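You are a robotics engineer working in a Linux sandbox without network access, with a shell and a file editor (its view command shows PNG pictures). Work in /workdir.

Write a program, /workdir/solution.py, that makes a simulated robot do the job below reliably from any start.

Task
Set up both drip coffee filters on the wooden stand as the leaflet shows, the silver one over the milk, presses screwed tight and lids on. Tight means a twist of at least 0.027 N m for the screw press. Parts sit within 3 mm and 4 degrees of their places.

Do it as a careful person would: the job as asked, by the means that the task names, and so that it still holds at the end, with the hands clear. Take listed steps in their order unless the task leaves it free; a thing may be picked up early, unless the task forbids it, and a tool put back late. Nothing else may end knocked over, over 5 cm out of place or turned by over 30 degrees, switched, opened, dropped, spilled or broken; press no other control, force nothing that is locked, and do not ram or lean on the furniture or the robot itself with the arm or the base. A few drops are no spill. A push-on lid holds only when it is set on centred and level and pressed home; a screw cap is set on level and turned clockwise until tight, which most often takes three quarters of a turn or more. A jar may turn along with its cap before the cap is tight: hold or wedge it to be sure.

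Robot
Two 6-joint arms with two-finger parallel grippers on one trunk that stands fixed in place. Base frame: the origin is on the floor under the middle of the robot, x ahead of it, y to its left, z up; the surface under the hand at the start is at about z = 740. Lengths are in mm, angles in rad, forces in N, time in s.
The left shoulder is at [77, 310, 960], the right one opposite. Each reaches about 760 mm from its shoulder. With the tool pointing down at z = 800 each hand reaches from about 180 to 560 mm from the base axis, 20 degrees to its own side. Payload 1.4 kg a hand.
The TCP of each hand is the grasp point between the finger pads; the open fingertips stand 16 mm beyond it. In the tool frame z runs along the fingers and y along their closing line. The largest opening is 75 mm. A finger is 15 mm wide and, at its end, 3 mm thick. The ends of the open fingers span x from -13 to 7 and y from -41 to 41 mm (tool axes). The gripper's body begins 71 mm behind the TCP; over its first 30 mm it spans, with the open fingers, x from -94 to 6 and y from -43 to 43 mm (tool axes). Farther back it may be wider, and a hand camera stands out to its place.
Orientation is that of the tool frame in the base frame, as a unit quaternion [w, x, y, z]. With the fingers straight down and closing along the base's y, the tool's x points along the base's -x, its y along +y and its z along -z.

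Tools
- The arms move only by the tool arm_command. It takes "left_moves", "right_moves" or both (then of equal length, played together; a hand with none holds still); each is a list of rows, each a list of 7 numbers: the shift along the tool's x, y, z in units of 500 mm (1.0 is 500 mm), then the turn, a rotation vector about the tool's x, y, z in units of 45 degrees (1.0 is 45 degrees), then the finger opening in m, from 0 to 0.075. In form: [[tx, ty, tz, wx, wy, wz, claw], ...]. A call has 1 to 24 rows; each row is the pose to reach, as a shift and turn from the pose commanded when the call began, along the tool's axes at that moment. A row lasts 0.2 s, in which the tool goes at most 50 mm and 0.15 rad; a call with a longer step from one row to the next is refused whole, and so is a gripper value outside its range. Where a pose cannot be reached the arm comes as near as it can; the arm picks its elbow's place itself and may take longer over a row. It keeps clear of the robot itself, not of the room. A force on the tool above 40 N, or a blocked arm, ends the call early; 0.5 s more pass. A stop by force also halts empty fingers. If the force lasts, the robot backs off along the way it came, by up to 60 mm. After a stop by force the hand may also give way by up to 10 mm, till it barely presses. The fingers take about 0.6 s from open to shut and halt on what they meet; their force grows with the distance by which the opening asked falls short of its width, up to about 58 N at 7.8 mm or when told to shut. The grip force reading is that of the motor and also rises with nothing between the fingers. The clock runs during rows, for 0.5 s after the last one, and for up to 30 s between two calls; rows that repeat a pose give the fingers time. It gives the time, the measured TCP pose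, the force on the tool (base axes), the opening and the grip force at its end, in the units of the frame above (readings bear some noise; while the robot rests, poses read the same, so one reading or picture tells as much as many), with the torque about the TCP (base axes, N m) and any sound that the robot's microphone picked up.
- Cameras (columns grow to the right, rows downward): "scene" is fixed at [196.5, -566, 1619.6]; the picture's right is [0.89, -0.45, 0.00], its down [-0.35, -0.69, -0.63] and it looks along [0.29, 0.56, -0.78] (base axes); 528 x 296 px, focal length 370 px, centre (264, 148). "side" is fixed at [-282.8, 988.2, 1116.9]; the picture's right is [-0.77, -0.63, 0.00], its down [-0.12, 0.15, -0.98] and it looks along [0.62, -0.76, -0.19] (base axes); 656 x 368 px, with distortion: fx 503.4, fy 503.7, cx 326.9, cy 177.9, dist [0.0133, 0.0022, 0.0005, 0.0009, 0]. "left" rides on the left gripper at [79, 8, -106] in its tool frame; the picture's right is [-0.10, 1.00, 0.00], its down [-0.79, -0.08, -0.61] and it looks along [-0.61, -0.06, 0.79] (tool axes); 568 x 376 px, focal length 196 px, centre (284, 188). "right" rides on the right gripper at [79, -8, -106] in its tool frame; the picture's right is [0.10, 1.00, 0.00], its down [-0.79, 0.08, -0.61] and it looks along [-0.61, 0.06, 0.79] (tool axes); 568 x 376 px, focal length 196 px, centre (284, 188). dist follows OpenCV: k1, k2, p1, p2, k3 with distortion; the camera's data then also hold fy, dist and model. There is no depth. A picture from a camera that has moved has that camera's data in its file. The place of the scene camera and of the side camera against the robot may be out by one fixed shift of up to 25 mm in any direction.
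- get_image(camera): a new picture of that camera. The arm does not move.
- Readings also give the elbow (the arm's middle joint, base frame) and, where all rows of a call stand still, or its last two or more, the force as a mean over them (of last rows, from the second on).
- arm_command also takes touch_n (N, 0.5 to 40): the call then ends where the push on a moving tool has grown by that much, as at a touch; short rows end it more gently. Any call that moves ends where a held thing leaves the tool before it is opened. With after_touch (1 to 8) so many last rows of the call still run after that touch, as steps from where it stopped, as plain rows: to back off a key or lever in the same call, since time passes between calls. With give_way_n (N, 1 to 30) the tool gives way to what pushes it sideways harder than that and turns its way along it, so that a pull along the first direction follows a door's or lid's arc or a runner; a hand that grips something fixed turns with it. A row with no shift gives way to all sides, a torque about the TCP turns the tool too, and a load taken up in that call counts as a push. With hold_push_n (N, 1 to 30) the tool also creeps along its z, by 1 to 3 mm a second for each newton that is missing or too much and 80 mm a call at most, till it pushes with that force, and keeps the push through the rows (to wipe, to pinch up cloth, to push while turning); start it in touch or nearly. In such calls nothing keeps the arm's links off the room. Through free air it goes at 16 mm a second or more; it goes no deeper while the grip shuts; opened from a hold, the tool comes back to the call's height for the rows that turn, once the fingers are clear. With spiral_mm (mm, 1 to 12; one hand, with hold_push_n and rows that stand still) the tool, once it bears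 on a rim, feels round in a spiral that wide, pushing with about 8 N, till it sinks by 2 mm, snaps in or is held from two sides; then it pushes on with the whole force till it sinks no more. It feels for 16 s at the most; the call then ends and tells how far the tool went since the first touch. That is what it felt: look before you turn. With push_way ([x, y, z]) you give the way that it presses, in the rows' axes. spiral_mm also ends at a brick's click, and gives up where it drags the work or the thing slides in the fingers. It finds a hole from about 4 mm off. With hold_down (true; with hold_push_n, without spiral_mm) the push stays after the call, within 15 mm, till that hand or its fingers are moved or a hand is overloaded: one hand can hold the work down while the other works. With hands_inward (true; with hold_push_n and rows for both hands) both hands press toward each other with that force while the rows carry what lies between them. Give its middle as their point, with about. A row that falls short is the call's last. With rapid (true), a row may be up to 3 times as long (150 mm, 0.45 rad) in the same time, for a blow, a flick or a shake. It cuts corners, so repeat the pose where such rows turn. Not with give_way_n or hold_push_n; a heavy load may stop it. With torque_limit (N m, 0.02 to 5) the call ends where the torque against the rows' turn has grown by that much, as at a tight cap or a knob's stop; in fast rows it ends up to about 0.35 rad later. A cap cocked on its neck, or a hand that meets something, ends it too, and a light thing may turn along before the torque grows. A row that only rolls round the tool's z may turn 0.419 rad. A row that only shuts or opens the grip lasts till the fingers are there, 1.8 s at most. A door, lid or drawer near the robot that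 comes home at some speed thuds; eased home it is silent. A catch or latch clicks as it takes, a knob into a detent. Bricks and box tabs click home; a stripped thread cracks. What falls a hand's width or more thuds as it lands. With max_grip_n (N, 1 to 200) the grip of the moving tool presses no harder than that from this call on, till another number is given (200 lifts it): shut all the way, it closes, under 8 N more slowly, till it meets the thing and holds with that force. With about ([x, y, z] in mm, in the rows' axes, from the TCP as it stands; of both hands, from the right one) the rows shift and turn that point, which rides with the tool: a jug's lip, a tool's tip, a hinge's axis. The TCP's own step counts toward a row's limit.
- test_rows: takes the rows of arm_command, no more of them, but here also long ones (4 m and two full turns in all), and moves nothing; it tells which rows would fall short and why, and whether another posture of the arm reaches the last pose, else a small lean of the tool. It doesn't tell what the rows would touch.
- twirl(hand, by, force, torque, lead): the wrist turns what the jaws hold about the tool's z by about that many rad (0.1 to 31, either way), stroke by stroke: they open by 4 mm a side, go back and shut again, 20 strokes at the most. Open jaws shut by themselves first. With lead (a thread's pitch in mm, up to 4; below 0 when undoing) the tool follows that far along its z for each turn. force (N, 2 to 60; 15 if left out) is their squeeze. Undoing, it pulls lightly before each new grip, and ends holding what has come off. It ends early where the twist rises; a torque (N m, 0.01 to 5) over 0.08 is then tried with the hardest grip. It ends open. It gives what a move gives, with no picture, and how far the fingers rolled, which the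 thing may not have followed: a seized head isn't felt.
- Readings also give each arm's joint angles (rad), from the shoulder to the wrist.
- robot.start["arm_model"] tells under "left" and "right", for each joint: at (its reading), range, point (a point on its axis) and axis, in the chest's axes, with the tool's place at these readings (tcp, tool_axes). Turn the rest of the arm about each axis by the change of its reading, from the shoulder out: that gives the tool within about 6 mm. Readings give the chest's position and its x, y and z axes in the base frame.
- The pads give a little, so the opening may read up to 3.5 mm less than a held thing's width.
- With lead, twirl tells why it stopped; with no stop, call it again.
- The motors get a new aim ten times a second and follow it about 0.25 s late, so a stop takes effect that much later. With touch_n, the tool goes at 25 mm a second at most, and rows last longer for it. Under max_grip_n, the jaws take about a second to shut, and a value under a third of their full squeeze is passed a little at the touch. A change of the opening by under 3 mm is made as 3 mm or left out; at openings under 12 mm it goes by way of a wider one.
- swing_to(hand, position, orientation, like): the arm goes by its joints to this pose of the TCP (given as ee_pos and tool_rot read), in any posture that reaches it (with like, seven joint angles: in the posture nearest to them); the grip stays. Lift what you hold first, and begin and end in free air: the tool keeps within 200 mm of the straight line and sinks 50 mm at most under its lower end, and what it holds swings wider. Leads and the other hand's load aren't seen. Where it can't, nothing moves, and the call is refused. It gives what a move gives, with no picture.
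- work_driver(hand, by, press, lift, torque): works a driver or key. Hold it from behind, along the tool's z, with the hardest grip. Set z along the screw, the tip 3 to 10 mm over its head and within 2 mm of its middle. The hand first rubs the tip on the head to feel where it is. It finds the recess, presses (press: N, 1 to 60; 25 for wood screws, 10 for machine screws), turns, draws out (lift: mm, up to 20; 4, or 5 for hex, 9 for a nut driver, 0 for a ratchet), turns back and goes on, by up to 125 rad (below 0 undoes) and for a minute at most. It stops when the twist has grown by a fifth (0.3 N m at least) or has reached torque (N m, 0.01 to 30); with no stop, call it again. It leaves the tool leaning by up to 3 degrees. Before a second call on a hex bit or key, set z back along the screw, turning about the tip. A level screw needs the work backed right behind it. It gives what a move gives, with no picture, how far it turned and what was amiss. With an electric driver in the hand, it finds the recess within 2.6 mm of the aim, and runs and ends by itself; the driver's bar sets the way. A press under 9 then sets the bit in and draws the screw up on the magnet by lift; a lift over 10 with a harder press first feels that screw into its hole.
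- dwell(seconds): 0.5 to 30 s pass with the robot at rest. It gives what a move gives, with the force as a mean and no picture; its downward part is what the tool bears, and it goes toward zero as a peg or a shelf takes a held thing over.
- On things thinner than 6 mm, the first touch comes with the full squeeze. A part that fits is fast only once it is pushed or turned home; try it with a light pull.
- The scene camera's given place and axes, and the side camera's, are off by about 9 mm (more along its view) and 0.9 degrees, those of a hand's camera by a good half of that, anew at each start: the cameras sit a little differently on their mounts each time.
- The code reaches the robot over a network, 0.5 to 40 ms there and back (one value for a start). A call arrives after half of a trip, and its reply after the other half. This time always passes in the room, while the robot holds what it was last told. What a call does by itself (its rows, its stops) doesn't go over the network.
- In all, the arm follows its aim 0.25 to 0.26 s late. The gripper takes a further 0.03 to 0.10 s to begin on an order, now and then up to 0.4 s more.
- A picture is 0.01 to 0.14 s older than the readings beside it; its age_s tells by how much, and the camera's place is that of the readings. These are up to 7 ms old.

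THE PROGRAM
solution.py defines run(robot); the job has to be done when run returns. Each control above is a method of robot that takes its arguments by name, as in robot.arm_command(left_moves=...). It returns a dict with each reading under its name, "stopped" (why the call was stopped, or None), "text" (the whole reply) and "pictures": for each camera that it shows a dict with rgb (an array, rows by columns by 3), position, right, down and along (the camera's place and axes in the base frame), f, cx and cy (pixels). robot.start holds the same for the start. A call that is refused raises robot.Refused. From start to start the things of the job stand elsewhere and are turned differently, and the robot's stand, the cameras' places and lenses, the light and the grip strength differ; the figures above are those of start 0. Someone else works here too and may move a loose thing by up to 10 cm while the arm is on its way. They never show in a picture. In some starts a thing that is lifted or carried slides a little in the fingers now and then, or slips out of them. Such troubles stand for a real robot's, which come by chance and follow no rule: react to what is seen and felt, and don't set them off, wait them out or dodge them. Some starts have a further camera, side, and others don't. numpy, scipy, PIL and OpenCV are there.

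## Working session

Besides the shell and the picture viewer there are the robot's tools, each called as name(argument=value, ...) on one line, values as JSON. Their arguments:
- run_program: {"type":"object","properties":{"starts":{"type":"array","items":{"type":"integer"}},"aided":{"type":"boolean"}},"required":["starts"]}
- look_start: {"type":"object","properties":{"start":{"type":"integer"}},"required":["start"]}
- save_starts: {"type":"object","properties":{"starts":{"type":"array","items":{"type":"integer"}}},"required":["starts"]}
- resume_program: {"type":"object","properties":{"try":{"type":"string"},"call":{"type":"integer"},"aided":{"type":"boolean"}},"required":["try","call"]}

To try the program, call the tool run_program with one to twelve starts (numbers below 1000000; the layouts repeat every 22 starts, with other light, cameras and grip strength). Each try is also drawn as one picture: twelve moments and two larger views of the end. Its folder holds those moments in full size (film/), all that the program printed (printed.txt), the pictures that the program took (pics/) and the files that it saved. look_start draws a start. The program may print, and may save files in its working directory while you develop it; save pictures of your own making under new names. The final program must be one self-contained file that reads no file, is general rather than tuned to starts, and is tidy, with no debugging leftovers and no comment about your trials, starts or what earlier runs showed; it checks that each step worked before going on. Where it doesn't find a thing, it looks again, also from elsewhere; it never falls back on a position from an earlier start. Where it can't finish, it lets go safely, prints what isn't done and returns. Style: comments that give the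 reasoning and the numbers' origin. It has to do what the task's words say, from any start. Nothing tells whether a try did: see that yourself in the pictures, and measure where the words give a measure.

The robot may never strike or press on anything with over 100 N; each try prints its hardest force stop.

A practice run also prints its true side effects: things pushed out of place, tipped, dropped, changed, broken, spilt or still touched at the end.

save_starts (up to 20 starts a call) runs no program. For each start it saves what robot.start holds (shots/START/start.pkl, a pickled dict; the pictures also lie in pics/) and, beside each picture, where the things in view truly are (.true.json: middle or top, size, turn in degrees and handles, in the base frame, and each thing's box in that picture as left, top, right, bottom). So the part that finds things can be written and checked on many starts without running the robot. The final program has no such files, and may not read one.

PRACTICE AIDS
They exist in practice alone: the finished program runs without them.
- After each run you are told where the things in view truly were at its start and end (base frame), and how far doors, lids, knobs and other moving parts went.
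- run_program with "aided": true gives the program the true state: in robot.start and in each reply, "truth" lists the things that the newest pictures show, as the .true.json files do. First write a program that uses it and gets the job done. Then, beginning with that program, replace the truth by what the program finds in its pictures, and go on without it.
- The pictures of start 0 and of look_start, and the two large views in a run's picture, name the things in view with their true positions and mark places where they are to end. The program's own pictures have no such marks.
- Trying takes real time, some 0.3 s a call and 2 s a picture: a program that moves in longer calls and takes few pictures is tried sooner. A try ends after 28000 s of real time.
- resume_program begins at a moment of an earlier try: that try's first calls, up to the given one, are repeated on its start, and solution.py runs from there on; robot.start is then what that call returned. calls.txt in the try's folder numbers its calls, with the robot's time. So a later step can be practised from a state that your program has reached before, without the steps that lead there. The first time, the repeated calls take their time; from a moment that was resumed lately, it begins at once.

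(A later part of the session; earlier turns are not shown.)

```bash
cd /workdir; cat > dev/truth.py <<'E'
import json,glob
def truth(s):
    th={}
    for f in glob.glob(f'/workdir/shots/{s}/pics/000_*.true.json'):
        for t in json.load(open(f))['things']:
            th[(t['name'],tuple(t['centre']))]=t
    return list(th.values())
E
python3 - <<'E'
import sys; sys.path.insert(0,'dev')
from truth import *
import os
ab={'wooden coffee stand':'St','glass of condensed milk':'Gm','silver filter saucer':'Ss','silver filter chamber':'Cs','silver filter lid':'Ls','empty coffee tumbler':'Ge','red filter saucer':'Sr','red filter chamber':'Cr','red filter lid':'Lr','screw press':'P'}
for s in range(24):
    T=truth(s)
    out=[]
    for n,a in ab.items():
        for t in T:
            if t['name']==n:
                out.append(f"{a}({t['centre'][0]:.0f},{t['centre'][1]:.0f}"+(f",y{t['yaw']:.0f}" if a=='St' else '')+(f",T{t['tilt']}" if t['tilt'] else '')+')')
    print(s,' '.join(out), os.path.exists(f'shots/{s}/pics/000_side.png'))
names=set()
for s in range(40):
    for t in truth(s): names.add((t['name'],tuple(t.get('size',[]))))
print(names)
E
```

```text
0 St(475,-27,y171) Gm(628,272) Ss(542,-183) Cs(620,400) Ls(460,390) Ge(649,-217) Sr(490,215) Cr(571,-356) Lr(475,-347) P(666,190) P(668,-314) True
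1 St(457,56,y55) Gm(665,315) Ss(439,-211,T17) Cs(622,427) Ls(540,275) Ge(649,-263) Sr(439,311,T17) Cr(565,-172) Lr(481,-345) P(491,439) P(649,-174) True
2 St(549,-19,y-176) Gm(647,200) Ss(532,-172,T15) Cs(642,442,T14) Ls(520,438,T18) Ge(628,-211) Sr(461,299) Cr(638,-407) Lr(501,-363) P(488,199) P(572,-312) True
3 St(489,55,y-167) Gm(665,300) Ss(522,-145) Cs(599,476,T17) Ls(448,462,T18) Ge(710,-179,T17) Sr(453,335) Cr(666,-342) Lr(560,-257) P(655,385) P(647,-261) True
4 St(558,-4,y56) Gm(576,218) Ss(497,-247) Cs(647,399) Ls(454,416) Ge(714,-212,T14) Sr(440,213) Cr(707,-378,T17) Lr(453,-356) P(442,298) P(561,-397) True
5 St(462,-34,y81) Gm(575,159) Ss(507,-247) Cs(458,359) Ls(548,389) Ge(685,-258) Sr(445,237) Cr(571,-364) Lr(487,-412) P(636,225) P(676,-355) True
6 St(508,31,y89) Gm(672,309) Ss(472,-151) Cs(479,389) Ls(494,473) Ge(581,-220) Sr(479,291) Cr(665,-294) Lr(442,-293) P(574,400) P(543,-345) True
7 St(462,29,y15) Gm(653,175) Ss(509,-185) Cs(554,179) Ls(530,346) Ge(622,-223) Sr(457,221) Cr(653,-335) Lr(513,-401) P(440,410,T21) P(504,-310) True
8 St(462,62,y-89) Gm(615,256) Ss(449,-180) Cs(598,429) Ls(492,489,T17) Ge(690,-227) Sr(461,301) Cr(638,-310) Lr(553,-189) P(690,427) P(530,-323) True
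9 St(488,7,y168) Gm(651,180) Ss(468,-173) Cs(665,295) Ls(500,358) Ge(558,-366) Sr(478,224) Cr(676,-361) Lr(452,-327) P(615,389) P(582,-281) True
10 St(509,-72,y-149) Gm(678,179) Ss(451,-299) Cs(567,138) Ls(463,288) Ge(623,-324) Sr(515,388,T17) Cr(603,-435) Lr(473,-391) P(471,183) P(574,-235) True
11 St(495,-15,y-158) Gm(585,174) Ss(525,-184) Cs(549,387) Ls(651,429) Ge(711,-191,T16) Sr(462,184) Cr(695,-399) Lr(491,-331) P(476,419) P(564,-278) True
12 St(527,-26,y156) Gm(633,173) Ss(523,-211) Cs(637,298) Ls(520,397) Ge(709,-298,T18) Sr(478,181) Cr(603,-401) Lr(451,-384) P(462,297) P(504,-310) True
13 St(531,34,y59) Gm(641,297) Ss(480,-178) Cs(489,378) Ls(510,482) Ge(650,-162) Sr(486,252) Cr(664,-329) Lr(482,-334) P(601,367) P(577,-302) True
14 St(530,25,y-77) Gm(582,203) Ss(437,-218,T16) Cs(654,408) Ls(557,432) Ge(583,-229) Sr(525,318) Cr(658,-331) Lr(468,-360) P(631,311) P(565,-390) True
15 St(456,5,y-69) Gm(611,201) Ss(469,-234) Cs(657,403) Ls(443,411,T13) Ge(652,-225) Sr(463,215) Cr(707,-338,T17) Lr(525,-386) P(639,277) P(569,-191) True
16 St(506,-94,y-15) Gm(560,171) Ss(437,-324,T16) Cs(662,223) Ls(487,346) Ge(651,-234) Sr(453,168) Cr(671,-311) Lr(453,-428) P(573,285) P(640,-457) True
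17 St(489,-51,y159) Gm(656,239) Ss(523,-271) Cs(566,333) Ls(444,417,T16) Ge(673,-220) Sr(438,170,T16) Cr(647,-382) Lr(538,-375) P(567,413) P(649,-305) True
18 St(454,15,y120) Gm(451,269) Ss(447,-205,T15) Cs(663,269) Ls(451,422,T20) Ge(705,-221) Sr(542,207) Cr(559,-274) Lr(489,-306) P(569,303) P(564,-173) True
19 St(500,31,y107) Gm(656,161,T13) Ss(450,-229) Cs(581,385) Ls(493,335) Ge(580,-169,T17) Sr(491,247) Cr(580,-395) Lr(497,-382) P(567,311) P(643,-291) True
20 St(510,29,y-26) Gm(664,220,T18) Ss(485,-165) Cs(542,493,T14) Ls(519,378) Ge(596,-133) Sr(453,251) Cr(691,-324) Lr(477,-277) P(640,356) P(572,-262) True
21 St(519,14,y27) Gm(582,182) Ss(514,-218) Cs(581,392) Ls(454,388) Ge(715,-187,T13) Sr(483,261) Cr(651,-336) Lr(466,-366) P(605,283) P(572,-312) True
22 St(475,-27,y171) Gm(628,272) Ss(542,-183) Cs(620,400) Ls(460,390) Ge(649,-217) Sr(490,215) Cr(571,-356) Lr(475,-347) P(666,190) P(668,-314) True
23 St(457,56,y55) Gm(665,315) Ss(439,-211,T17) Cs(622,427) Ls(540,275) Ge(649,-263) Sr(439,311,T17) Cr(565,-172) Lr(481,-345) P(491,439) P(649,-174) True
{('silver filter saucer', (80.0, 80.0, 17.0)), ('silver filter lid', (58.0, 58.0, 25.0)), ('empty coffee tumbler', (56.0, 56.0, 82.0)), ('glass of condensed milk', (56.0, 56.0, 82.0)), ('red filter lid', (58.0, 58.0, 25.0)), ('silver filter chamber', (52.0, 52.0, 52.0)), ('yellow t-shirt', ()), ('red filter chamber', (52.0, 52.0, 52.0)), ('wooden coffee stand', (230.0, 120.0, 21.0)), ('red filter saucer', (80.0, 80.0, 17.0)), ('screw press', (44.0, 44.0, 33.0)), ('blue washing trug', (300.0, 235.0, 85.0)), ('drip filter board', (260.0, 250.0, 8.0)), ('coffee glass board', (260.0, 250.0, 8.0))}
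```

look_start(start=1)

```text
time_s: 0.0
left_ee_pos: [262.2, 459.2, 964.9]
left_tool_rot: [-0.006, 0.001, 1.0, 0.0]
left_contact_force: [-0.6, -0.2, -0.7]
left_wrist_torque: [0.0, 0.0, -0.01]
left_grip_width: 75.0
left_gripper_force: 0.0
left_joint angles: [-0.571, 0.089, 0.0, 1.794, 1.267, 1.578, -0.572]
left_elbow: [97.0, 323.9, 1223.3]
right_ee_pos: [261.5, -465.8, 961.6]
right_tool_rot: [-0.001, 0.002, 1.0, -0.005]
right_contact_force: [-0.3, 0.0, -0.4]
right_wrist_torque: [-0.03, 0.02, 0.01]
right_grip_width: 75.0
right_gripper_force: 0.0
right_joint angles: [-0.588, 0.091, 0.0, 1.803, 1.243, 1.58, -0.585]
right_elbow: [97.0, -324.0, 1223.0]
chest position: [0.2, -0.0, 960.1]
chest axes: [[1.0, -0.0004, 0.0], [0.0004, 1.0, 0.0], [0.0, 0.0, 1.0]]
pictures: runs/003_start1/pics/000_scene.png, runs/003_start1/pics/000_right.png, runs/003_start1/pics/000_left.png, runs/003_start1/pics/000_side.png
```

```bash
cd /workdir; cat > dev/kin.py <<'E'
import numpy as np, pickle
from scipy.spatial.transform import Rotation as Rot
def rot(v): return Rot.from_rotvec(v).as_matrix()
def rvec(R): return Rot.from_matrix(R).as_rotvec()
def axrot(a,t):
    x,y,z=a; c,s=np.cos(t),np.sin(t); C=1-c
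    return np.array([[c+x*x*C,x*y*C-z*s,x*z*C+y*s],[y*x*C+z*s,c+y*y*C,y*z*C-x*s],[z*x*C-y*s,z*y*C+x*s,c+z*z*C]])
J=[0,1,3,4,5,6]
class Chain:
    def __init__(s,start,hand):
        m=start['arm_model'][hand]; A=np.array(start['chest axes']).T; c=np.array(start['chest position'])
        s.at=np.array(m['at'])[J]; s.lo,s.hi=np.array(m['range'])[J].T
        s.pt=np.array(m['point'])[J]@A.T+c; ax=np.array(m['axis'])[J]@A.T; s.ax=ax/np.linalg.norm(ax,axis=1)[:,None]
        s.tcp=A@np.array(m['tcp'])+c; U,_,V=np.linalg.svd(A@np.array(m['tool_axes']).T); s.R=U@V
    def fk(s,q,full=False):
        R=np.eye(3); t=np.zeros(3); P=[];A=[]
        for i in range(6):
            P.append(R@s.pt[i]+t); A.append(R@s.ax[i])
            Ri=axrot(s.ax[i],q[i]-s.at[i]); t=t+R@(s.pt[i]-Ri@s.pt[i]); R=R@Ri
        if full: return R@s.tcp+t,R@s.R,np.array(P),np.array(A)
        return R@s.tcp+t,R@s.R
    def ik(s,p,R,q0=None,margin=0.0,it=60):
        q=(s.at if q0 is None else q0).copy()
        for _ in range(it):
            pp,RR,P,A=s.fk(q,True)
            e=np.r_[p-pp,200*rvec(R@RR.T)]
            if np.linalg.norm(e)<0.05: break
            Jm=np.vstack([np.cross(A,pp-P).T,200*A.T])
            d=np.linalg.solve(Jm.T@Jm+25*np.eye(6),Jm.T@e)
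            d*=min(1,0.4/max(1e-9,abs(d).max()))
            q=np.clip(q+d,s.lo+margin,s.hi-margin)
        return q,np.linalg.norm(e)
DOWN=np.diag([-1.,1,-1])
def ori(yaw,tilt,roll=0):
    return axrot([0,0,1],yaw)@axrot([0,1,0],-tilt)@DOWN@axrot([0,0,1],roll)
E
python3 - <<'E'
import sys; sys.path.insert(0,'dev')
from kin import *
st=pickle.load(open('shots/0/start.pkl','rb'))
c=Chain(st,'left')
print(c.fk(np.array(st['left_joint angles'])[J]))
np.set_printoptions(precision=1,suppress=True)
print(c.fk(np.array([0,0,np.pi/2,0,np.pi/2,0]),True))
for roll in [0,90,115]:
  print('roll',roll)
  for z in [760,800,850,900,950,1000]:
    out=[]
    for t in [0,5,10,15,20,25,30,40,50,60]:
        q=None; best=0
        for r in range(350,800,5):
            q,e=c.ik(np.array([60+r,300,z]),ori(0,np.radians(t),np.radians(roll)),q,0.03)
            if e<0.5: best=r
            elif best: break
        out.append(best)
    print(z,out)
E
```

```text
(array([273.85353804, 445.70975971, 962.34520698]), array([[-9.99933361e-01,  5.35789870e-04, -1.15319849e-02],
       [ 4.49991691e-04,  9.99972212e-01,  7.44132759e-03],
       [ 1.15356515e-02,  7.43564241e-03, -9.99905816e-01]]))
(array([ 565.5,  299.8, 1240. ]), array([[-0.,  0.,  1.],
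       [ 0.,  1., -0.],
       [-1.,  0., -0.]]), array([[  60.2,  300.1,  919.2],
       [  80.2,  300. ,  960.1],
       [  80.2,  300.1, 1224.1],
       [ 325.2,  299.9, 1284.1],
       [ 399.2,  299.9, 1323.5],
       [ 434.5,  299.9, 1284.1]]), array([[ 0.,  0., -1.],
       [ 0.,  1.,  0.],
       [ 0.,  1.,  0.],
       [ 0.,  1.,  0.],
       [ 0.,  0.,  1.],
       [-1.,  0.,  0.]]))
roll 0
760 [490, 510, 530, 555, 575, 595, 615, 655, 690, 720]
800 [485, 505, 525, 550, 570, 590, 610, 655, 690, 720]
850 [470, 495, 515, 535, 560, 580, 605, 645, 685, 720]
900 [450, 475, 500, 520, 545, 565, 590, 635, 675, 710]
950 [410, 445, 470, 500, 520, 545, 570, 615, 660, 700]
1000 [0, 390, 430, 460, 490, 515, 540, 590, 640, 680]
roll 90
760 [530, 550, 575, 595, 615, 635, 655, 685, 715, 735]
800 [525, 550, 570, 590, 610, 630, 650, 685, 715, 740]
850 [515, 535, 560, 580, 600, 625, 645, 680, 715, 740]
900 [490, 520, 545, 565, 590, 610, 630, 670, 710, 740]
950 [450, 485, 520, 545, 570, 590, 615, 655, 695, 730]
1000 [380, 435, 480, 510, 540, 565, 590, 635, 680, 715]
roll 115
760 [550, 570, 590, 615, 635, 650, 670, 700, 725, 740]
800 [545, 565, 590, 610, 630, 650, 670, 700, 730, 750]
850 [535, 555, 580, 600, 620, 640, 660, 700, 730, 750]
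900 [510, 540, 565, 585, 610, 630, 650, 690, 725, 750]
950 [470, 510, 540, 565, 590, 610, 635, 675, 715, 740]
1000 [400, 455, 500, 535, 565, 585, 610, 655, 695, 730]
```

```bash
cd /workdir; cat > dev/base0.py <<'E'
import numpy as np, pickle, cv2, time
from scipy.spatial.transform import Rotation as Rot
def rot(v): return Rot.from_rotvec(v).as_matrix()
def rvec(R): return Rot.from_matrix(R).as_rotvec()
def quat(q): return Rot.from_quat([q[1],q[2],q[3],q[0]]).as_matrix()
DOWN=np.diag([-1.,1,-1])
def ori(yaw,tilt,roll=0):
    return rot([0,0,np.radians(yaw)])@rot([0,-np.radians(tilt),0])@DOWN@rot([0,0,np.radians(roll)])
LOG=[]
class Arm:
    def __init__(s,robot,h):
        s.r=robot; s.h=h; s.last=robot.start; s.p,s.R=s.meas(); s.w=0.075
    def meas(s): return np.array(s.last[s.h+'_ee_pos']),quat(s.last[s.h+'_tool_rot'])
    def go(s,p=None,R=None,w=None,step=40,astep=0.12,hold=0,**kw):
        p=s.p if p is None else np.array(p,float); R=s.R if R is None else R; w=s.w if w is None else w
        while True:
            d=s.R.T@(p-s.p); a=rvec(s.R.T@R)
            n=max(1,int(np.ceil(max(np.linalg.norm(d)/step,np.linalg.norm(a)/astep))))
            m=min(n,24-hold)
            rows=[[*(d*k/n/500),*(a*k/n/(np.pi/4)),w] for k in range(1,m+1)]
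            rows+=[rows[-1]]*hold
            s.last=s.r.arm_command(**{s.h+'_moves':[[float(x) for x in r] for r in rows]},**kw)
            s.p=s.p+s.R@d*m/n; s.R=s.R@rot(a*m/n); s.w=w
            s.note('go')
            if m==n or s.last['stopped']: break
        return s.last
    def note(s,tag):
        mp,mR=s.meas(); h=s.h
        print(tag,h,'t',s.last['time_s'],'cmd',s.p.round(1),'meas-cmd',(mp-s.p).round(1),np.degrees(rvec(mR@s.R.T)).round(1),'F',s.last[h+'_contact_force'],'T',s.last[h+'_wrist_torque'],'w',s.last[h+'_grip_width'],s.last[h+'_gripper_force'],s.last['stopped'],list(s.last.get('pictures',{})))
    def snap(s,tag='',cam=None):
        r=s.r.get_image(camera=cam or s.h)
        LOG.append(dict(tag=tag,hand=s.h,cam=cam or s.h,reply=r,last={k:v for k,v in s.last.items() if k!='pictures'},cmd=(s.p.copy(),s.R.copy())))
        return r
def save(): pickle.dump(LOG,open('log.pkl','wb'))
E
cat dev/base0.py > solution.py; cat >> solution.py <<'E'
def run(robot):
    L=Arm(robot,'left'); R=Arm(robot,'right')
    print(robot.start.keys()); print([a for a in dir(robot) if not a.startswith('_')])
    r=L.go([400,300,1000],ori(0,30)); print(r['text']); print(r.keys())
    r=L.snap('a'); print(r['text']); print(r.keys()); print(r.get('truth'))
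    L.go([600,200,1000],ori(-10,50)); L.snap('leaf')
    L.go([680,200,1020],ori(-10,55)); L.snap('leaf')
    L.go([680,80,1020],ori(-10,55)); L.snap('leaf')
    L.go([660,280,1020],ori(-10,55)); L.snap('leaf')
    L.go([500,300,950],ori(0,20)); L.snap('board')
    L.go([490,215,830],ori(-10,10)); L.snap('saucer')
    L.go([460,390,830],ori(10,0)); L.snap('lid')
    L.go([460,390,900],ori(10,0))
    L.go([620,400,860],ori(10,25)); L.snap('chamber')
    L.go([620,270,900],ori(0,25)); L.snap('glass')
    L.go([400,300,1000],ori(0,30))
    R.go([500,-300,950],ori(0,20)); R.snap('board')
    R.go([542,-183,830],ori(15,10)); R.snap('saucer')
    R.go([560,-300,900],ori(0,20))
    R.go([571,-356,850],ori(0,15)); R.snap('chamber')
    R.go([650,-314,850],ori(0,30)); R.snap('press')
    R.go([650,-217,900],ori(10,35)); R.snap('glass')
    R.go([475,-27,900],ori(30,15)); R.snap('stand')
    save()
E
```

```text
(no output)
```

run_program(starts=[0], aided=true)

```text
start 0: the program ran to its end; ended at 29 s after 35 calls; force stops 0; side effects: none; picture: runs/004_start0/film.png
truly, at the start (base frame, mm): wooden coffee stand middle [475.0, -27.0, 750.0], turned 171.0 degrees; glass of condensed milk middle [628.0, 272.0, 789.0], turned -165.0 degrees; silver filter saucer middle [542.0, -183.0, 756.0], turned 147.0 degrees; silver filter chamber middle [620.0, 400.0, 774.0], turned 61.0 degrees; silver filter lid middle [460.0, 390.0, 760.0], turned -117.0 degrees; empty coffee tumbler middle [649.0, -217.0, 789.0], turned -23.0 degrees; red filter saucer middle [490.0, 215.0, 756.0], turned -79.0 degrees; red filter chamber middle [571.0, -356.0, 774.0], turned 41.0 degrees; red filter lid middle [475.0, -347.0, 760.0], turned -55.0 degrees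; screw press middle [666.0, 190.0, 764.0], turned -105.0 degrees; screw press middle [668.0, -314.0, 764.0], turned -29.0 degrees; coffee glass board middle [552.0, 293.0, 744.0], turned -79.0 degrees; blue washing trug middle [585.0, -567.0, 782.0], turned 180.0 degrees; yellow t-shirt middle [594.0, -570.0, 777.0], its own corners (two of the hem, then the upper outer ends) [[590.0, -491.0, 746.0], [598.0, -563.0, 746.0], [496.0, -619.0, 746.0], [671.0, -516.0, 746.0]], the middle of its top edge [571.0, -654.0, 750.0], 21% lying open; drip filter board middle [572.0, -312.0, 744.0], turned -90.0 degrees
truly, at the end (base frame, mm): wooden coffee stand middle [475.0, -27.0, 750.0], turned 171.0 degrees; glass of condensed milk middle [628.0, 272.0, 789.0], turned -165.0 degrees; silver filter saucer middle [542.0, -183.0, 756.0], turned 147.0 degrees; silver filter chamber middle [620.0, 400.0, 774.0], turned 61.0 degrees; silver filter lid middle [460.0, 390.0, 760.0], turned -117.0 degrees; empty coffee tumbler middle [649.0, -217.0, 789.0], turned -23.0 degrees; red filter saucer middle [490.0, 215.0, 756.0], turned -79.0 degrees; red filter chamber middle [571.0, -356.0, 774.0], turned 41.0 degrees; red filter lid middle [475.0, -347.0, 760.0], turned -55.0 degrees; screw press middle [666.0, 190.0, 764.0], turned -105.0 degrees; screw press middle [668.0, -314.0, 764.0], turned -29.0 degrees; coffee glass board middle [552.0, 293.0, 744.0], turned -79.0 degrees; drip filter board middle [572.0, -312.0, 744.0], turned -90.0 degrees; drip coffee leaflet middle [818.0, 166.0, 873.0], turned -90.0 degrees; red lacquer tray middle [437.0, 140.0, 510.0], turned -90.0 degrees
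 [-2.2  2.2  2.4] [-0.1  0.2  0.6] F [-2.1, 0.9, -0.2] T [0.01, 0.01, 0.01] w 75.0 0.0 None []
go left t 4.5 cmd [ 680.  200. 1020.] meas-cmd [-2.2 -1.3  5.2] [-0.3 -0.7  0.3] F [-3.5, 0.0, -0.6] T [-0.02, -0.01, 0.01] w 75.0 0.0 None []
go left t 5.9 cmd [ 680.   80. 1020.] meas-cmd [-1.2 19.9 11.3] [-0.7 -1.5 -0.5] F [-2.5, 0.0, -1.2] T [0.0, 0.0, -0.01] w 75.0 0.1 None []
go left t 7.7 cmd [ 660.  280. 1020.] meas-cmd [ 0.3 21.2 -3.4] [-0.1  0.4  0.4] F [1.9, -1.0, 2.5] T [-0.03, 0.06, 0.04] w 75.0 0.1 None []
go left t 9.6 cmd [500. 300. 950.] meas-cmd [ 1.  19.3 -5.6] [-0.1  0.1 -0.6] F [1.2, -1.1, 0.0] T [0.0, -0.04, -0.02] w 75.0 0.1 None []
go left t 11.0 cmd [490. 215. 830.] meas-cmd [-2.5 21.4  3.3] [-0.2 -0.2 -0.3] F [-1.9, 0.0, 0.0] T [-0.01, -0.02, -0.03] w 75.0 0.1 None []
go left t 12.6 cmd [460. 390. 830.] meas-cmd [-2.4 20.1  1. ] [ 0.  -0.3  0.1] F [-2.0, -0.4, -0.5] T [0.0, -0.02, 0.03] w 75.0 0.0 None []
go left t 13.6 cmd [460. 390. 900.] meas-cmd [ -3.7  19.4 -10.3] [-0.3  1.1 -0. ] F [-0.8, -0.3, -0.8] T [0.02, 0.03, 0.03] w 75.0 0.0 None []
go left t 15.1 cmd [620. 400. 860.] meas-cmd [-0.8 22.7  1.7] [ 0.1 -0.4  0.1] F [-2.6, -0.3, -0.6] T [-0.01, -0.03, 0.01] w 75.0 0.0 None []
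go left t 16.6 cmd [620. 270. 900.] meas-cmd [-0.7 19.7  3.8] [-0.4 -0.7 -0.3] F [-3.1, 0.2, -1.5] T [0.03, -0.01, -0.05] w 75.0 0.0 None []
go left t 18.6 cmd [ 400.  300. 1000.] meas-cmd [ 1.3 19.1 -0.2] [ 0.1 -0.3  0.3] F [0.8, 0.0, 0.0] T [-0.02, -0.03, 0.02] w 75.0 0.2 None []
go right t 20.7 cmd [ 500. -300.  950.] meas-cmd [-3.8 -0.1  1.1] [0.3 0.1 0.5] F [-1.3, -0.3, 0.3] T [-0.01, 0.0, -0.01] w 75.0 0.1 None []
go right t 22.3 cmd [ 542. -183.  830.] meas-cmd [-0.2 -0.6  3.6] [ 0.1 -0.6 -0.2] F [-2.7, -0.8, 0.5] T [0.0, 0.0, -0.02] w 75.0 0.1 None []
go right t 23.7 cmd [ 560. -300.  900.] meas-cmd [-0.2  0.4 -6.9] [-0.4  0.8  0.4] F [-0.6, -1.4, -0.4] T [-0.04, -0.04, 0.02] w 75.0 0.1 None []
go right t 24.6 cmd [ 571. -356.  850.] meas-cmd [0.  0.2 3.9] [-0.3 -0.4 -0.2] F [-2.1, 0.4, 0.1] T [0.02, -0.03, -0.01] w 75.0 0.1 None []
go right t 25.8 cmd [ 650. -314.  850.] meas-cmd [ 0.  -0.2  3.9] [-0.  -0.   0.1] F [3.0, -0.4, 0.3] T [0.0, 0.05, 0.04] w 75.0 0.1 None []
go right t 27.1 cmd [ 650. -217.  900.] meas-cmd [ -2.    1.3 -10.6] [-0.1  1.3 -0.1] F [3.7, 1.0, -0.5] T [0.04, 0.04, -0.02] w 75.0 0.2 None []
go right t 29.1 cmd [475. -27. 900.] meas-cmd [1.8 0.4 6.6] [ 0.6 -0.9  0.5] F [-0.4, 0.2, 0.2] T [0.01, -0.01, 0.03] w 75.0 0.1 None []
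```

```bash
cd /workdir; ls -R runs/004_start0 | head -70; head -60 runs/004_start0/printed.txt | cut -c1-900; cat runs/004_start0/calls.txt | cut -c1-200 | head -12
```

```text
runs/004_start0:
calls.txt
film
film.png
log.pkl
pics
printed.txt
solution.py

runs/004_start0/film:
00_0s.png
01_6s.png
02_6s.png
03_11s.png
04_11s.png
05_17s.png
06_17s.png
07_22s.png
08_22s.png
09_29s.png
10_29s.png
11_29s.png

runs/004_start0/pics:
000_left.json
000_left.png
000_right.json
000_right.png
000_scene.json
000_scene.png
000_side.json
000_side.png
002_left.json
002_left.png
004_left.json
004_left.png
006_left.json
006_left.png
009_left.json
009_left.png
011_left.json
011_left.png
013_left.json
013_left.png
016_left.json
016_left.png
018_left.json
018_left.png
021_left.json
021_left.png
024_left.json
024_left.png
027_right.json
027_right.png
030_right.json
030_right.png
033_right.json
033_right.png
035_right.json
035_right.png
037_right.json
037_right.png
040_right.json
040_right.png
dict_keys(['stopped', 'text', 'time_s', 'left_ee_pos', 'left_tool_rot', 'left_contact_force', 'left_wrist_torque', 'left_grip_width', 'left_gripper_force', 'left_joint angles', 'left_elbow', 'right_ee_pos', 'right_tool_rot', 'right_contact_force', 'right_wrist_torque', 'right_grip_width', 'right_gripper_force', 'right_joint angles', 'right_elbow', 'chest position', 'chest axes', 'truth', 'pictures', 'arm_model'])
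['Refused', 'start']
go left t 1.6 cmd [ 400.  300. 1000.] meas-cmd [-0.4 -1.2 -2.3] [-0.4  0.8 -0.2] F [0.3, 0.3, -0.4] T [0.0, -0.03, -0.04] w 75.0 0.0 None []
time_s: 1.6
left_ee_pos: [399.6, 298.8, 997.7]
left_tool_rot: [0.252, 0.001, 0.968, -0.004]
left_contact_force: [0.3, 0.3, -0.4]
left_wrist_torque: [0.0, -0.03, -0.04]
left_grip_width: 75.0
left_gripper_force: 0.0
left_joint angles: [-0.002, -0.044, 0.0, 1.833, 0.841, 1.562, 0.0]
left_elbow: [69.1, 300.0, 1224.1]
right_ee_pos: [249.0, -481.3, 962.7]
right_tool_rot: [-0.003, 0.002, 1.0, -0.003]
right_contact_force: [-0.2, -0.3, -0.3]
right_wrist_torque: [0.0, 0.02, 0.0]
right_grip_width: 75.0
right_gripper_force: 0.0
right_joint angles: [-0.656, 0.091, 0.0, 1.801, 1.25, 1.58, -0.653]
right_elbow: [94.9, -326.9, 1223.1]
left joints allow a turn about the tool's z of: [2.094, -2.094]
chest position: [0.1, 0.1, 960.1]
chest axes: [[1.0, 0.0, 0.0], [0.0, 1.0, 0.0], [0.0, 0.0, 1.0]]
dict_keys(['stopped', 'text', 'time_s', 'left_ee_pos', 'left_tool_rot', 'left_contact_force', 'left_wrist_torque', 'left_grip_width', 'left_gripper_force', 'left_joint angles', 'left_elbow', 'right_ee_pos', 'right_tool_rot', 'right_contact_force', 'right_wrist_torque', 'right_grip_width', 'right_gripper_force', 'right_joint angles', 'right_elbow', "left joints allow a turn about the tool's z of", 'chest position', 'chest axes', 'truth', 'pictures'])
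taken
dict_keys(['stopped', 'text', 'taken', 'truth', 'pictures'])
[{'name': 'wooden coffee stand', 'centre': [475.0, -27.0, 750.0], 'size': [230.0, 120.0, 21.0], 'yaw': 171.0, 'tilt': 0, 'foot_top_z': [740.0, 761.0]}, {'name': 'glass of condensed milk', 'centre': [628.0, 272.0, 789.0], 'size': [56.0, 56.0, 82.0], 'yaw': -165.0, 'tilt': 0, 'foot_top_z': [748.0, 830.0]}, {'name': 'silver filter saucer', 'centre': [542.0, -183.0, 756.0], 'size': [80.0, 80.0, 17.0], 'yaw': 147.0, 'tilt': 0, 'foot_top_z': [748.0, 765.0]}, {'name': 'silver filter chamber', 'centre': [620.0, 400.0, 774.0], 'size': [52.0, 52.0, 52.0], 'yaw': 61.0, 'tilt': 0, 'foot_top_z': [748.0, 800.0]}, {'name': 'silver filter lid', 'centre': [460.0, 390.0, 760.0], 'size': [58.0, 58.0, 25.0], 'yaw': -117.0, 'tilt': 0, 'foot_top_z': [748.0, 773.0]}, {'name': 'empty coffee tumbler', 'centre': [649.0, -217.0, 789.0], 'size': [56.0, 56.0, 82.0], 'yaw': -23.0, 'tilt': 0, 'foot_top_z': [748.0, 830
go left t 3.3 cmd [ 600.  200. 1000.] meas-cmd [-2.2  2.2  2.4] [-0.1  0.2  0.6] F [-2.1, 0.9, -0.2] T [0.01, 0.01, 0.01] w 75.0 0.0 None []
go left t 4.5 cmd [ 680.  200. 1020.] meas-cmd [-2.2 -1.3  5.2] [-0.3 -0.7  0.3] F [-3.5, 0.0, -0.6] T [-0.02, -0.01, 0.01] w 75.0 0.0 None []
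go left t 5.9 cmd [ 680.   80. 1020.] meas-cmd [-1.2 19.9 11.3] [-0.7 -1.5 -0.5] F [-2.5, 0.0, -1.2] T [0.0, 0.0, -0.01] w 75.0 0.1 None []
go left t 7.7 cmd [ 660.  280. 1020.] meas-cmd [ 0.3 21.2 -3.4] [-0.1  0.4  0.4] F [1.9, -1.0, 2.5] T [-0.03, 0.06, 0.04] w 75.0 0.1 None []
go left t 9.6 cmd [500. 300. 950.] meas-cmd [ 1.  19.3 -5.6] [-0.1  0.1 -0.6] F [1.2, -1.1, 0.0] T [0.0, -0.04, -0.02] w 75.0 0.1 None []
go left t 11.0 cmd [490. 215. 830.] meas-cmd [-2.5 21.4  3.3] [-0.2 -0.2 -0.3] F [-1.9, 0.0, 0.0] T [-0.01, -0.02, -0.03] w 75.0 0.1 None []
go left t 12.6 cmd [460. 390. 830.] meas-cmd [-2.4 20.1  1. ] [ 0.  -0.3  0.1] F [-2.0, -0.4, -0.5] T [0.0, -0.02, 0.03] w 75.0 0.0 None []
go left t 13.6 cmd [460. 390. 900.] meas-cmd [ -3.7  19.4 -10.3] [-0.3  1.1 -0. ] F [-0.8, -0.3, -0.8] T [0.02, 0.03, 0.03] w 75.0 0.0 None []
go left t 15.1 cmd [620. 400. 860.] meas-cmd [-0.8 22.7  1.7] [ 0.1 -0.4  0.1] F [-2.6, -0.3, -0.6] T [-0.01, -0.03, 0.01] w 75.0 0.0 None []
go left t 16.6 cmd [620. 270. 900.] meas-cmd [-0.7 19.7  3.8] [-0.4 -0.7 -0.3] F [-3.1, 0.2, -1.5] T [0.03, -0.01, -0.05] w 75.0 0.0 None []
go left t 18.6 cmd [ 400.  300. 1000.] meas-cmd [ 1.3 19.1 -0.2] [ 0.1 -0.3  0.3] F [0.8, 0.0, 0.0] T [-0.02, -0.03, 0.02] w 75.0 0.2 None []
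go right t 20.7 cmd [ 500. -300.  950.] meas-cmd [-3.8 -0.1  1.1] [0.3 0.1 0.5] F [-1.3, -0.3, 0.3] T [-0.01, 0.0, -0.01] w 75.0 0.1 None []
go right t 22.3 cmd [ 542. -183.  830.] meas-cmd [-0.2 -0.6  3.6] [ 0.1 -0.6 -0.2] F [-2.7, -0.8, 0.5] T [0.0, 0.0, -0.02] w 75.0 0.1 None []
go right t 23.7 cmd [ 560. -300.  900.] meas-cmd [-0.2  0.4 -6.9] [-0.4  0.8  0.4] F [-0.6, -1.4, -0.4] T [-0.04, -0.04, 0.02] w 75.0 0.1 None []
go right t 24.6 cmd [ 571. -356.  850.] meas-cmd [0.  0.2 3.9] [-0.3 -0.4 -0.2] F [-2.1, 0.4, 0.1] T [0.02, -0.03, -0.01] w 75.0 0.1 None []
go right t 25.8 cmd [ 650. -314.  850.] meas-cmd [ 0.  -0.2  3.9] [-0.  -0.   0.1] F [3.0, -0.4, 0.3] T [0.0, 0.05, 0.04] w 75.0 0.1 None []
go right t 27.1 cmd [ 650. -217.  900.] meas-cmd [ -2.    1.3 -10.6] [-0.1  1.3 -0.1] F [3.7, 1.0, -0.5] T [0.04, 0.04, -0.02] w 75.0 0.2 None []
go right t 29.1 cmd [475. -27. 900.] meas-cmd [1.8 0.4 6.6] [ 0.6 -0.9  0.5] F [-0.4, 0.2, 0.2] T [0.01, -0.01, 0.03] w 75.0 0.1 None []
1 1.6 s arm_command
2 1.6 s get_image
3 3.3 s arm_command
4 3.4 s get_image
5 4.5 s arm_command
6 4.6 s get_image
7 5.9 s arm_command
8 6.0 s get_image
9 7.7 s arm_command
10 7.7 s get_image
11 9.6 s arm_command
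12 9.6 s get_image
```

```bash
cd /workdir; cat > dev/show.py <<'E'
import sys,pickle,cv2,numpy as np
def sheet(ims,cols,out,labels=None):
    h=max(i.shape[0] for i in ims); w=max(i.shape[1] for i in ims); rows=(len(ims)+cols-1)//cols
    M=np.zeros((rows*h,cols*w,3),np.uint8)
    for k,i in enumerate(ims):
        r,c=divmod(k,cols); M[r*h:r*h+i.shape[0],c*w:c*w+i.shape[1]]=i
        if labels: cv2.putText(M,str(labels[k]),(c*w+3,r*h+14),0,0.5,(255,0,255),1)
    cv2.imwrite(out,M[...,::-1])
def up(i,s): return cv2.resize(np.ascontiguousarray(i),None,fx=s,fy=s,interpolation=cv2.INTER_CUBIC)
E
python3 - <<'E'
import sys; sys.path.insert(0,'dev')
from show import *
L=pickle.load(open('runs/004_start0/log.pkl','rb'))
im=lambda k:L[k]['reply']['pictures'][L[k]['cam']]['rgb']
sheet([up(im(k)[::-1,::-1],1.6) for k in [1,2,3,4]],2,'/tmp/a.png')
sheet([im(k) for k in [5,6,7,8,9,10,11,12,13,14,15,0]],3,'/tmp/b.png',[L[k]['tag'] for k in [5,6,7,8,9,10,11,12,13,14,15,0]])
E
```

```text
(no output)
```

View /tmp/a.png

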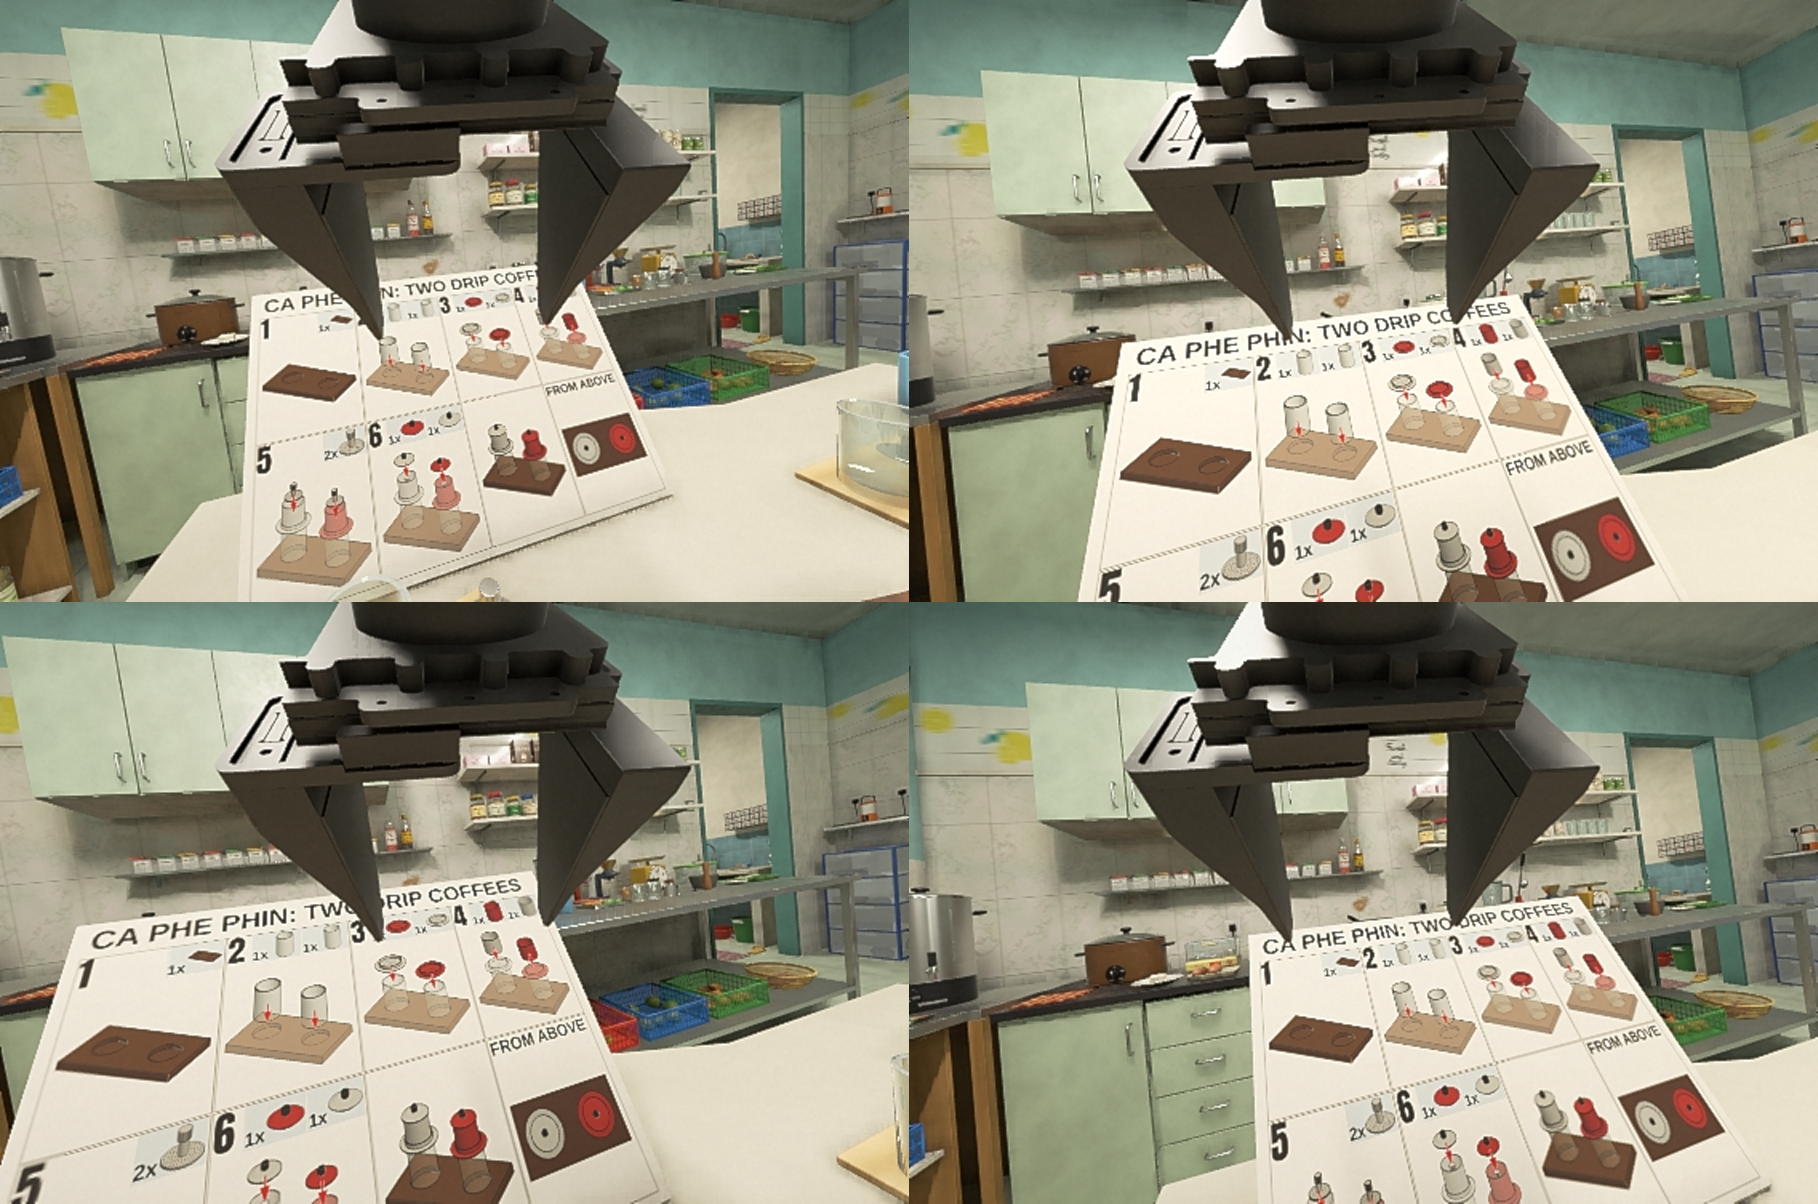

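View /tmp/b.png

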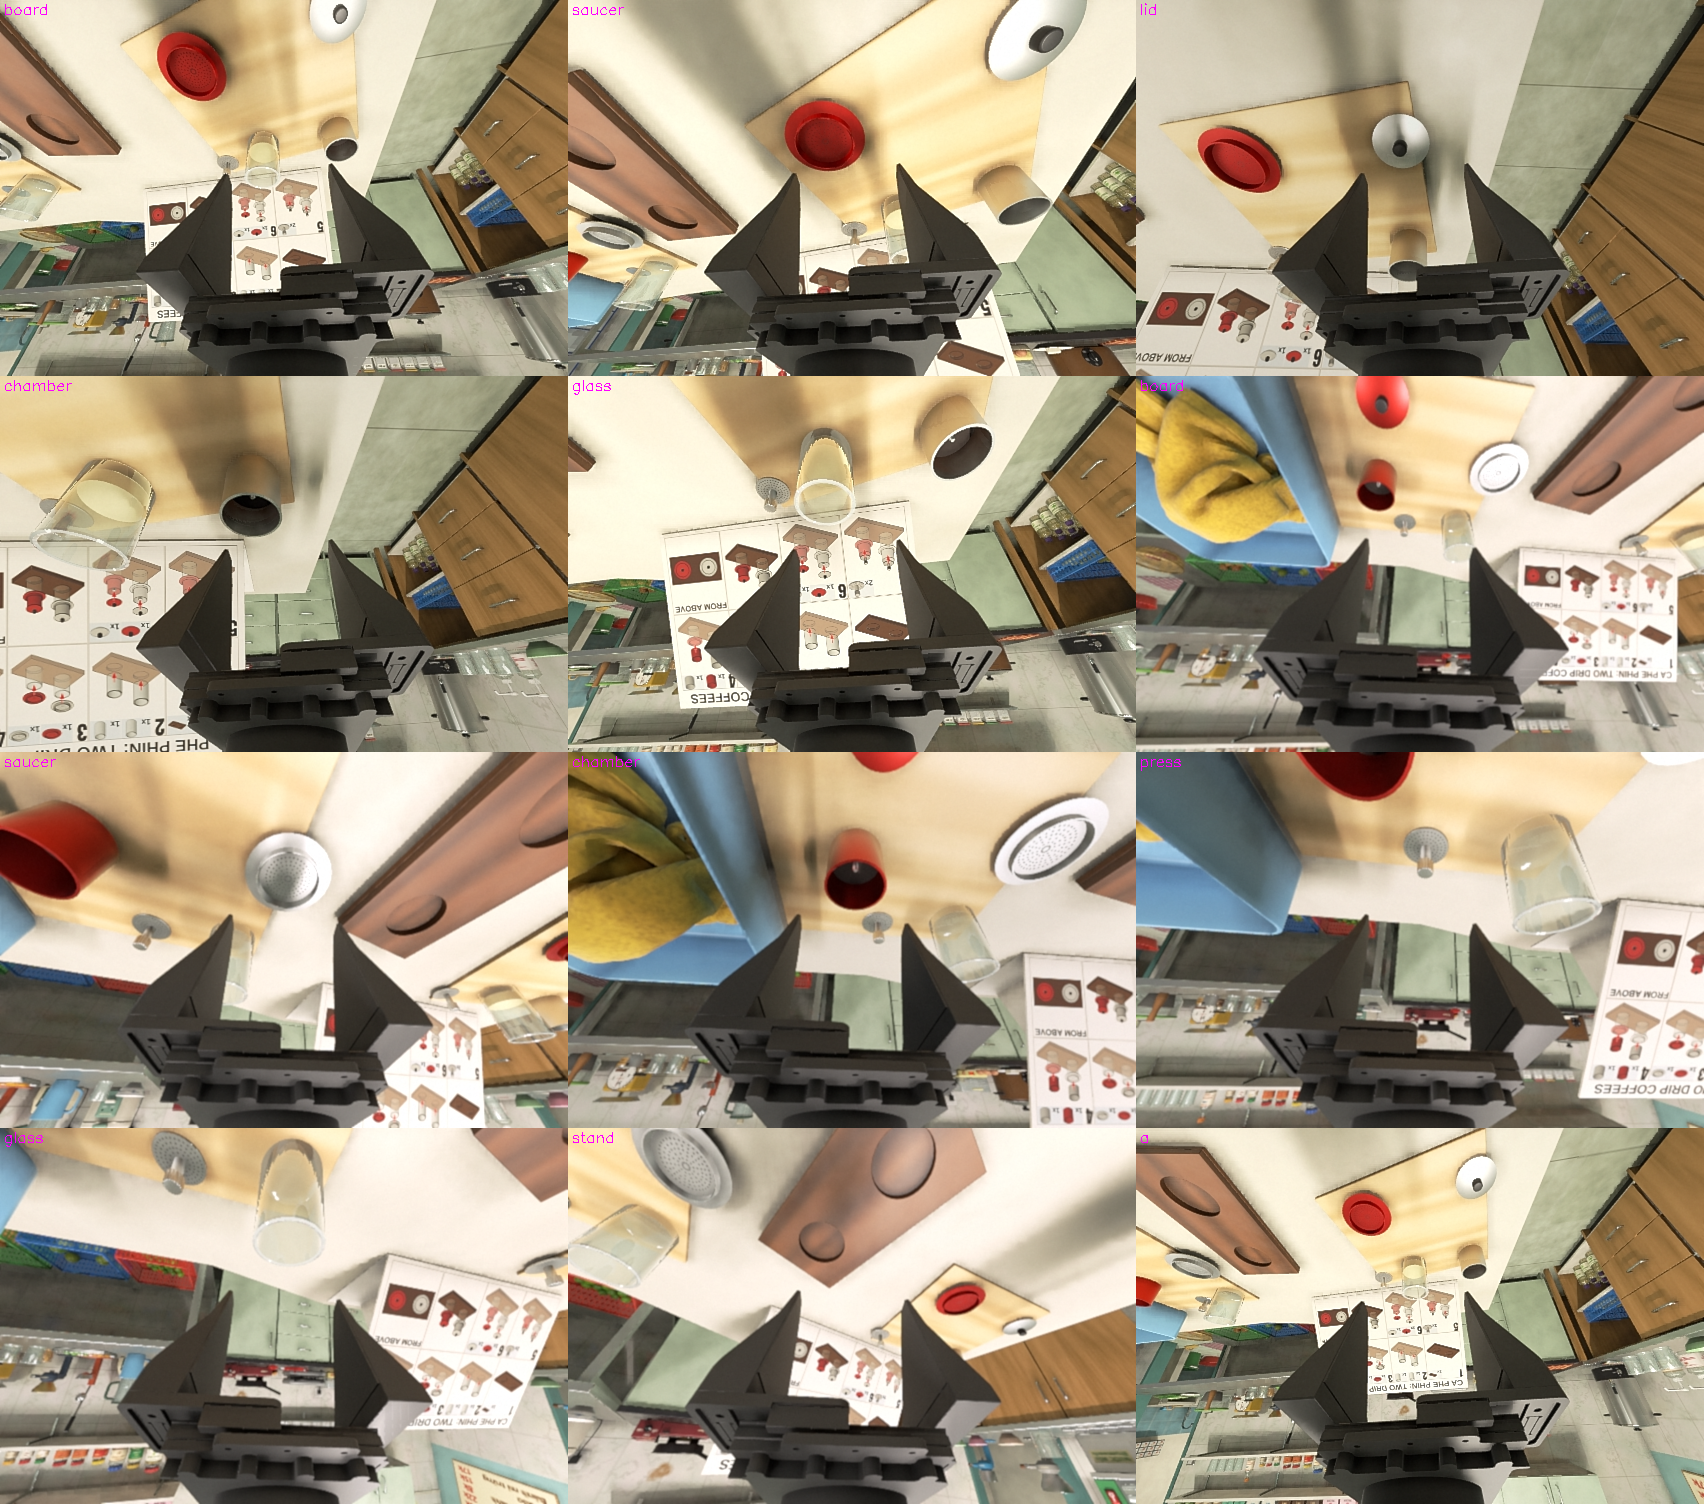

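```bash
cd /workdir; python3 - <<'E'
import sys; sys.path.insert(0,'dev')
from show import *
L=pickle.load(open('runs/004_start0/log.pkl','rb'))
im=lambda k:L[k]['reply']['pictures'][L[k]['cam']]['rgb']
def crop(k,x,y,r=65,s=3.6):
    i=cv2.copyMakeBorder(im(k),100,100,100,100,0)
    return up(i[y-r+100:y+r+100,x-r+100:x+r+100][::-1,::-1],s*65/r)
sheet([crop(7,105,160,55),crop(6,470,40),crop(8,92,138,70),crop(8,250,120,50),crop(9,385,62,50),crop(9,205,118,30),crop(13,289,100,40),crop(14,180,35,40),crop(11,288,118,50),crop(12,485,85),crop(12,287,120,50),crop(14,288,80,70)],4,'/tmp/a.png')
E
```

```text
(no output)
```

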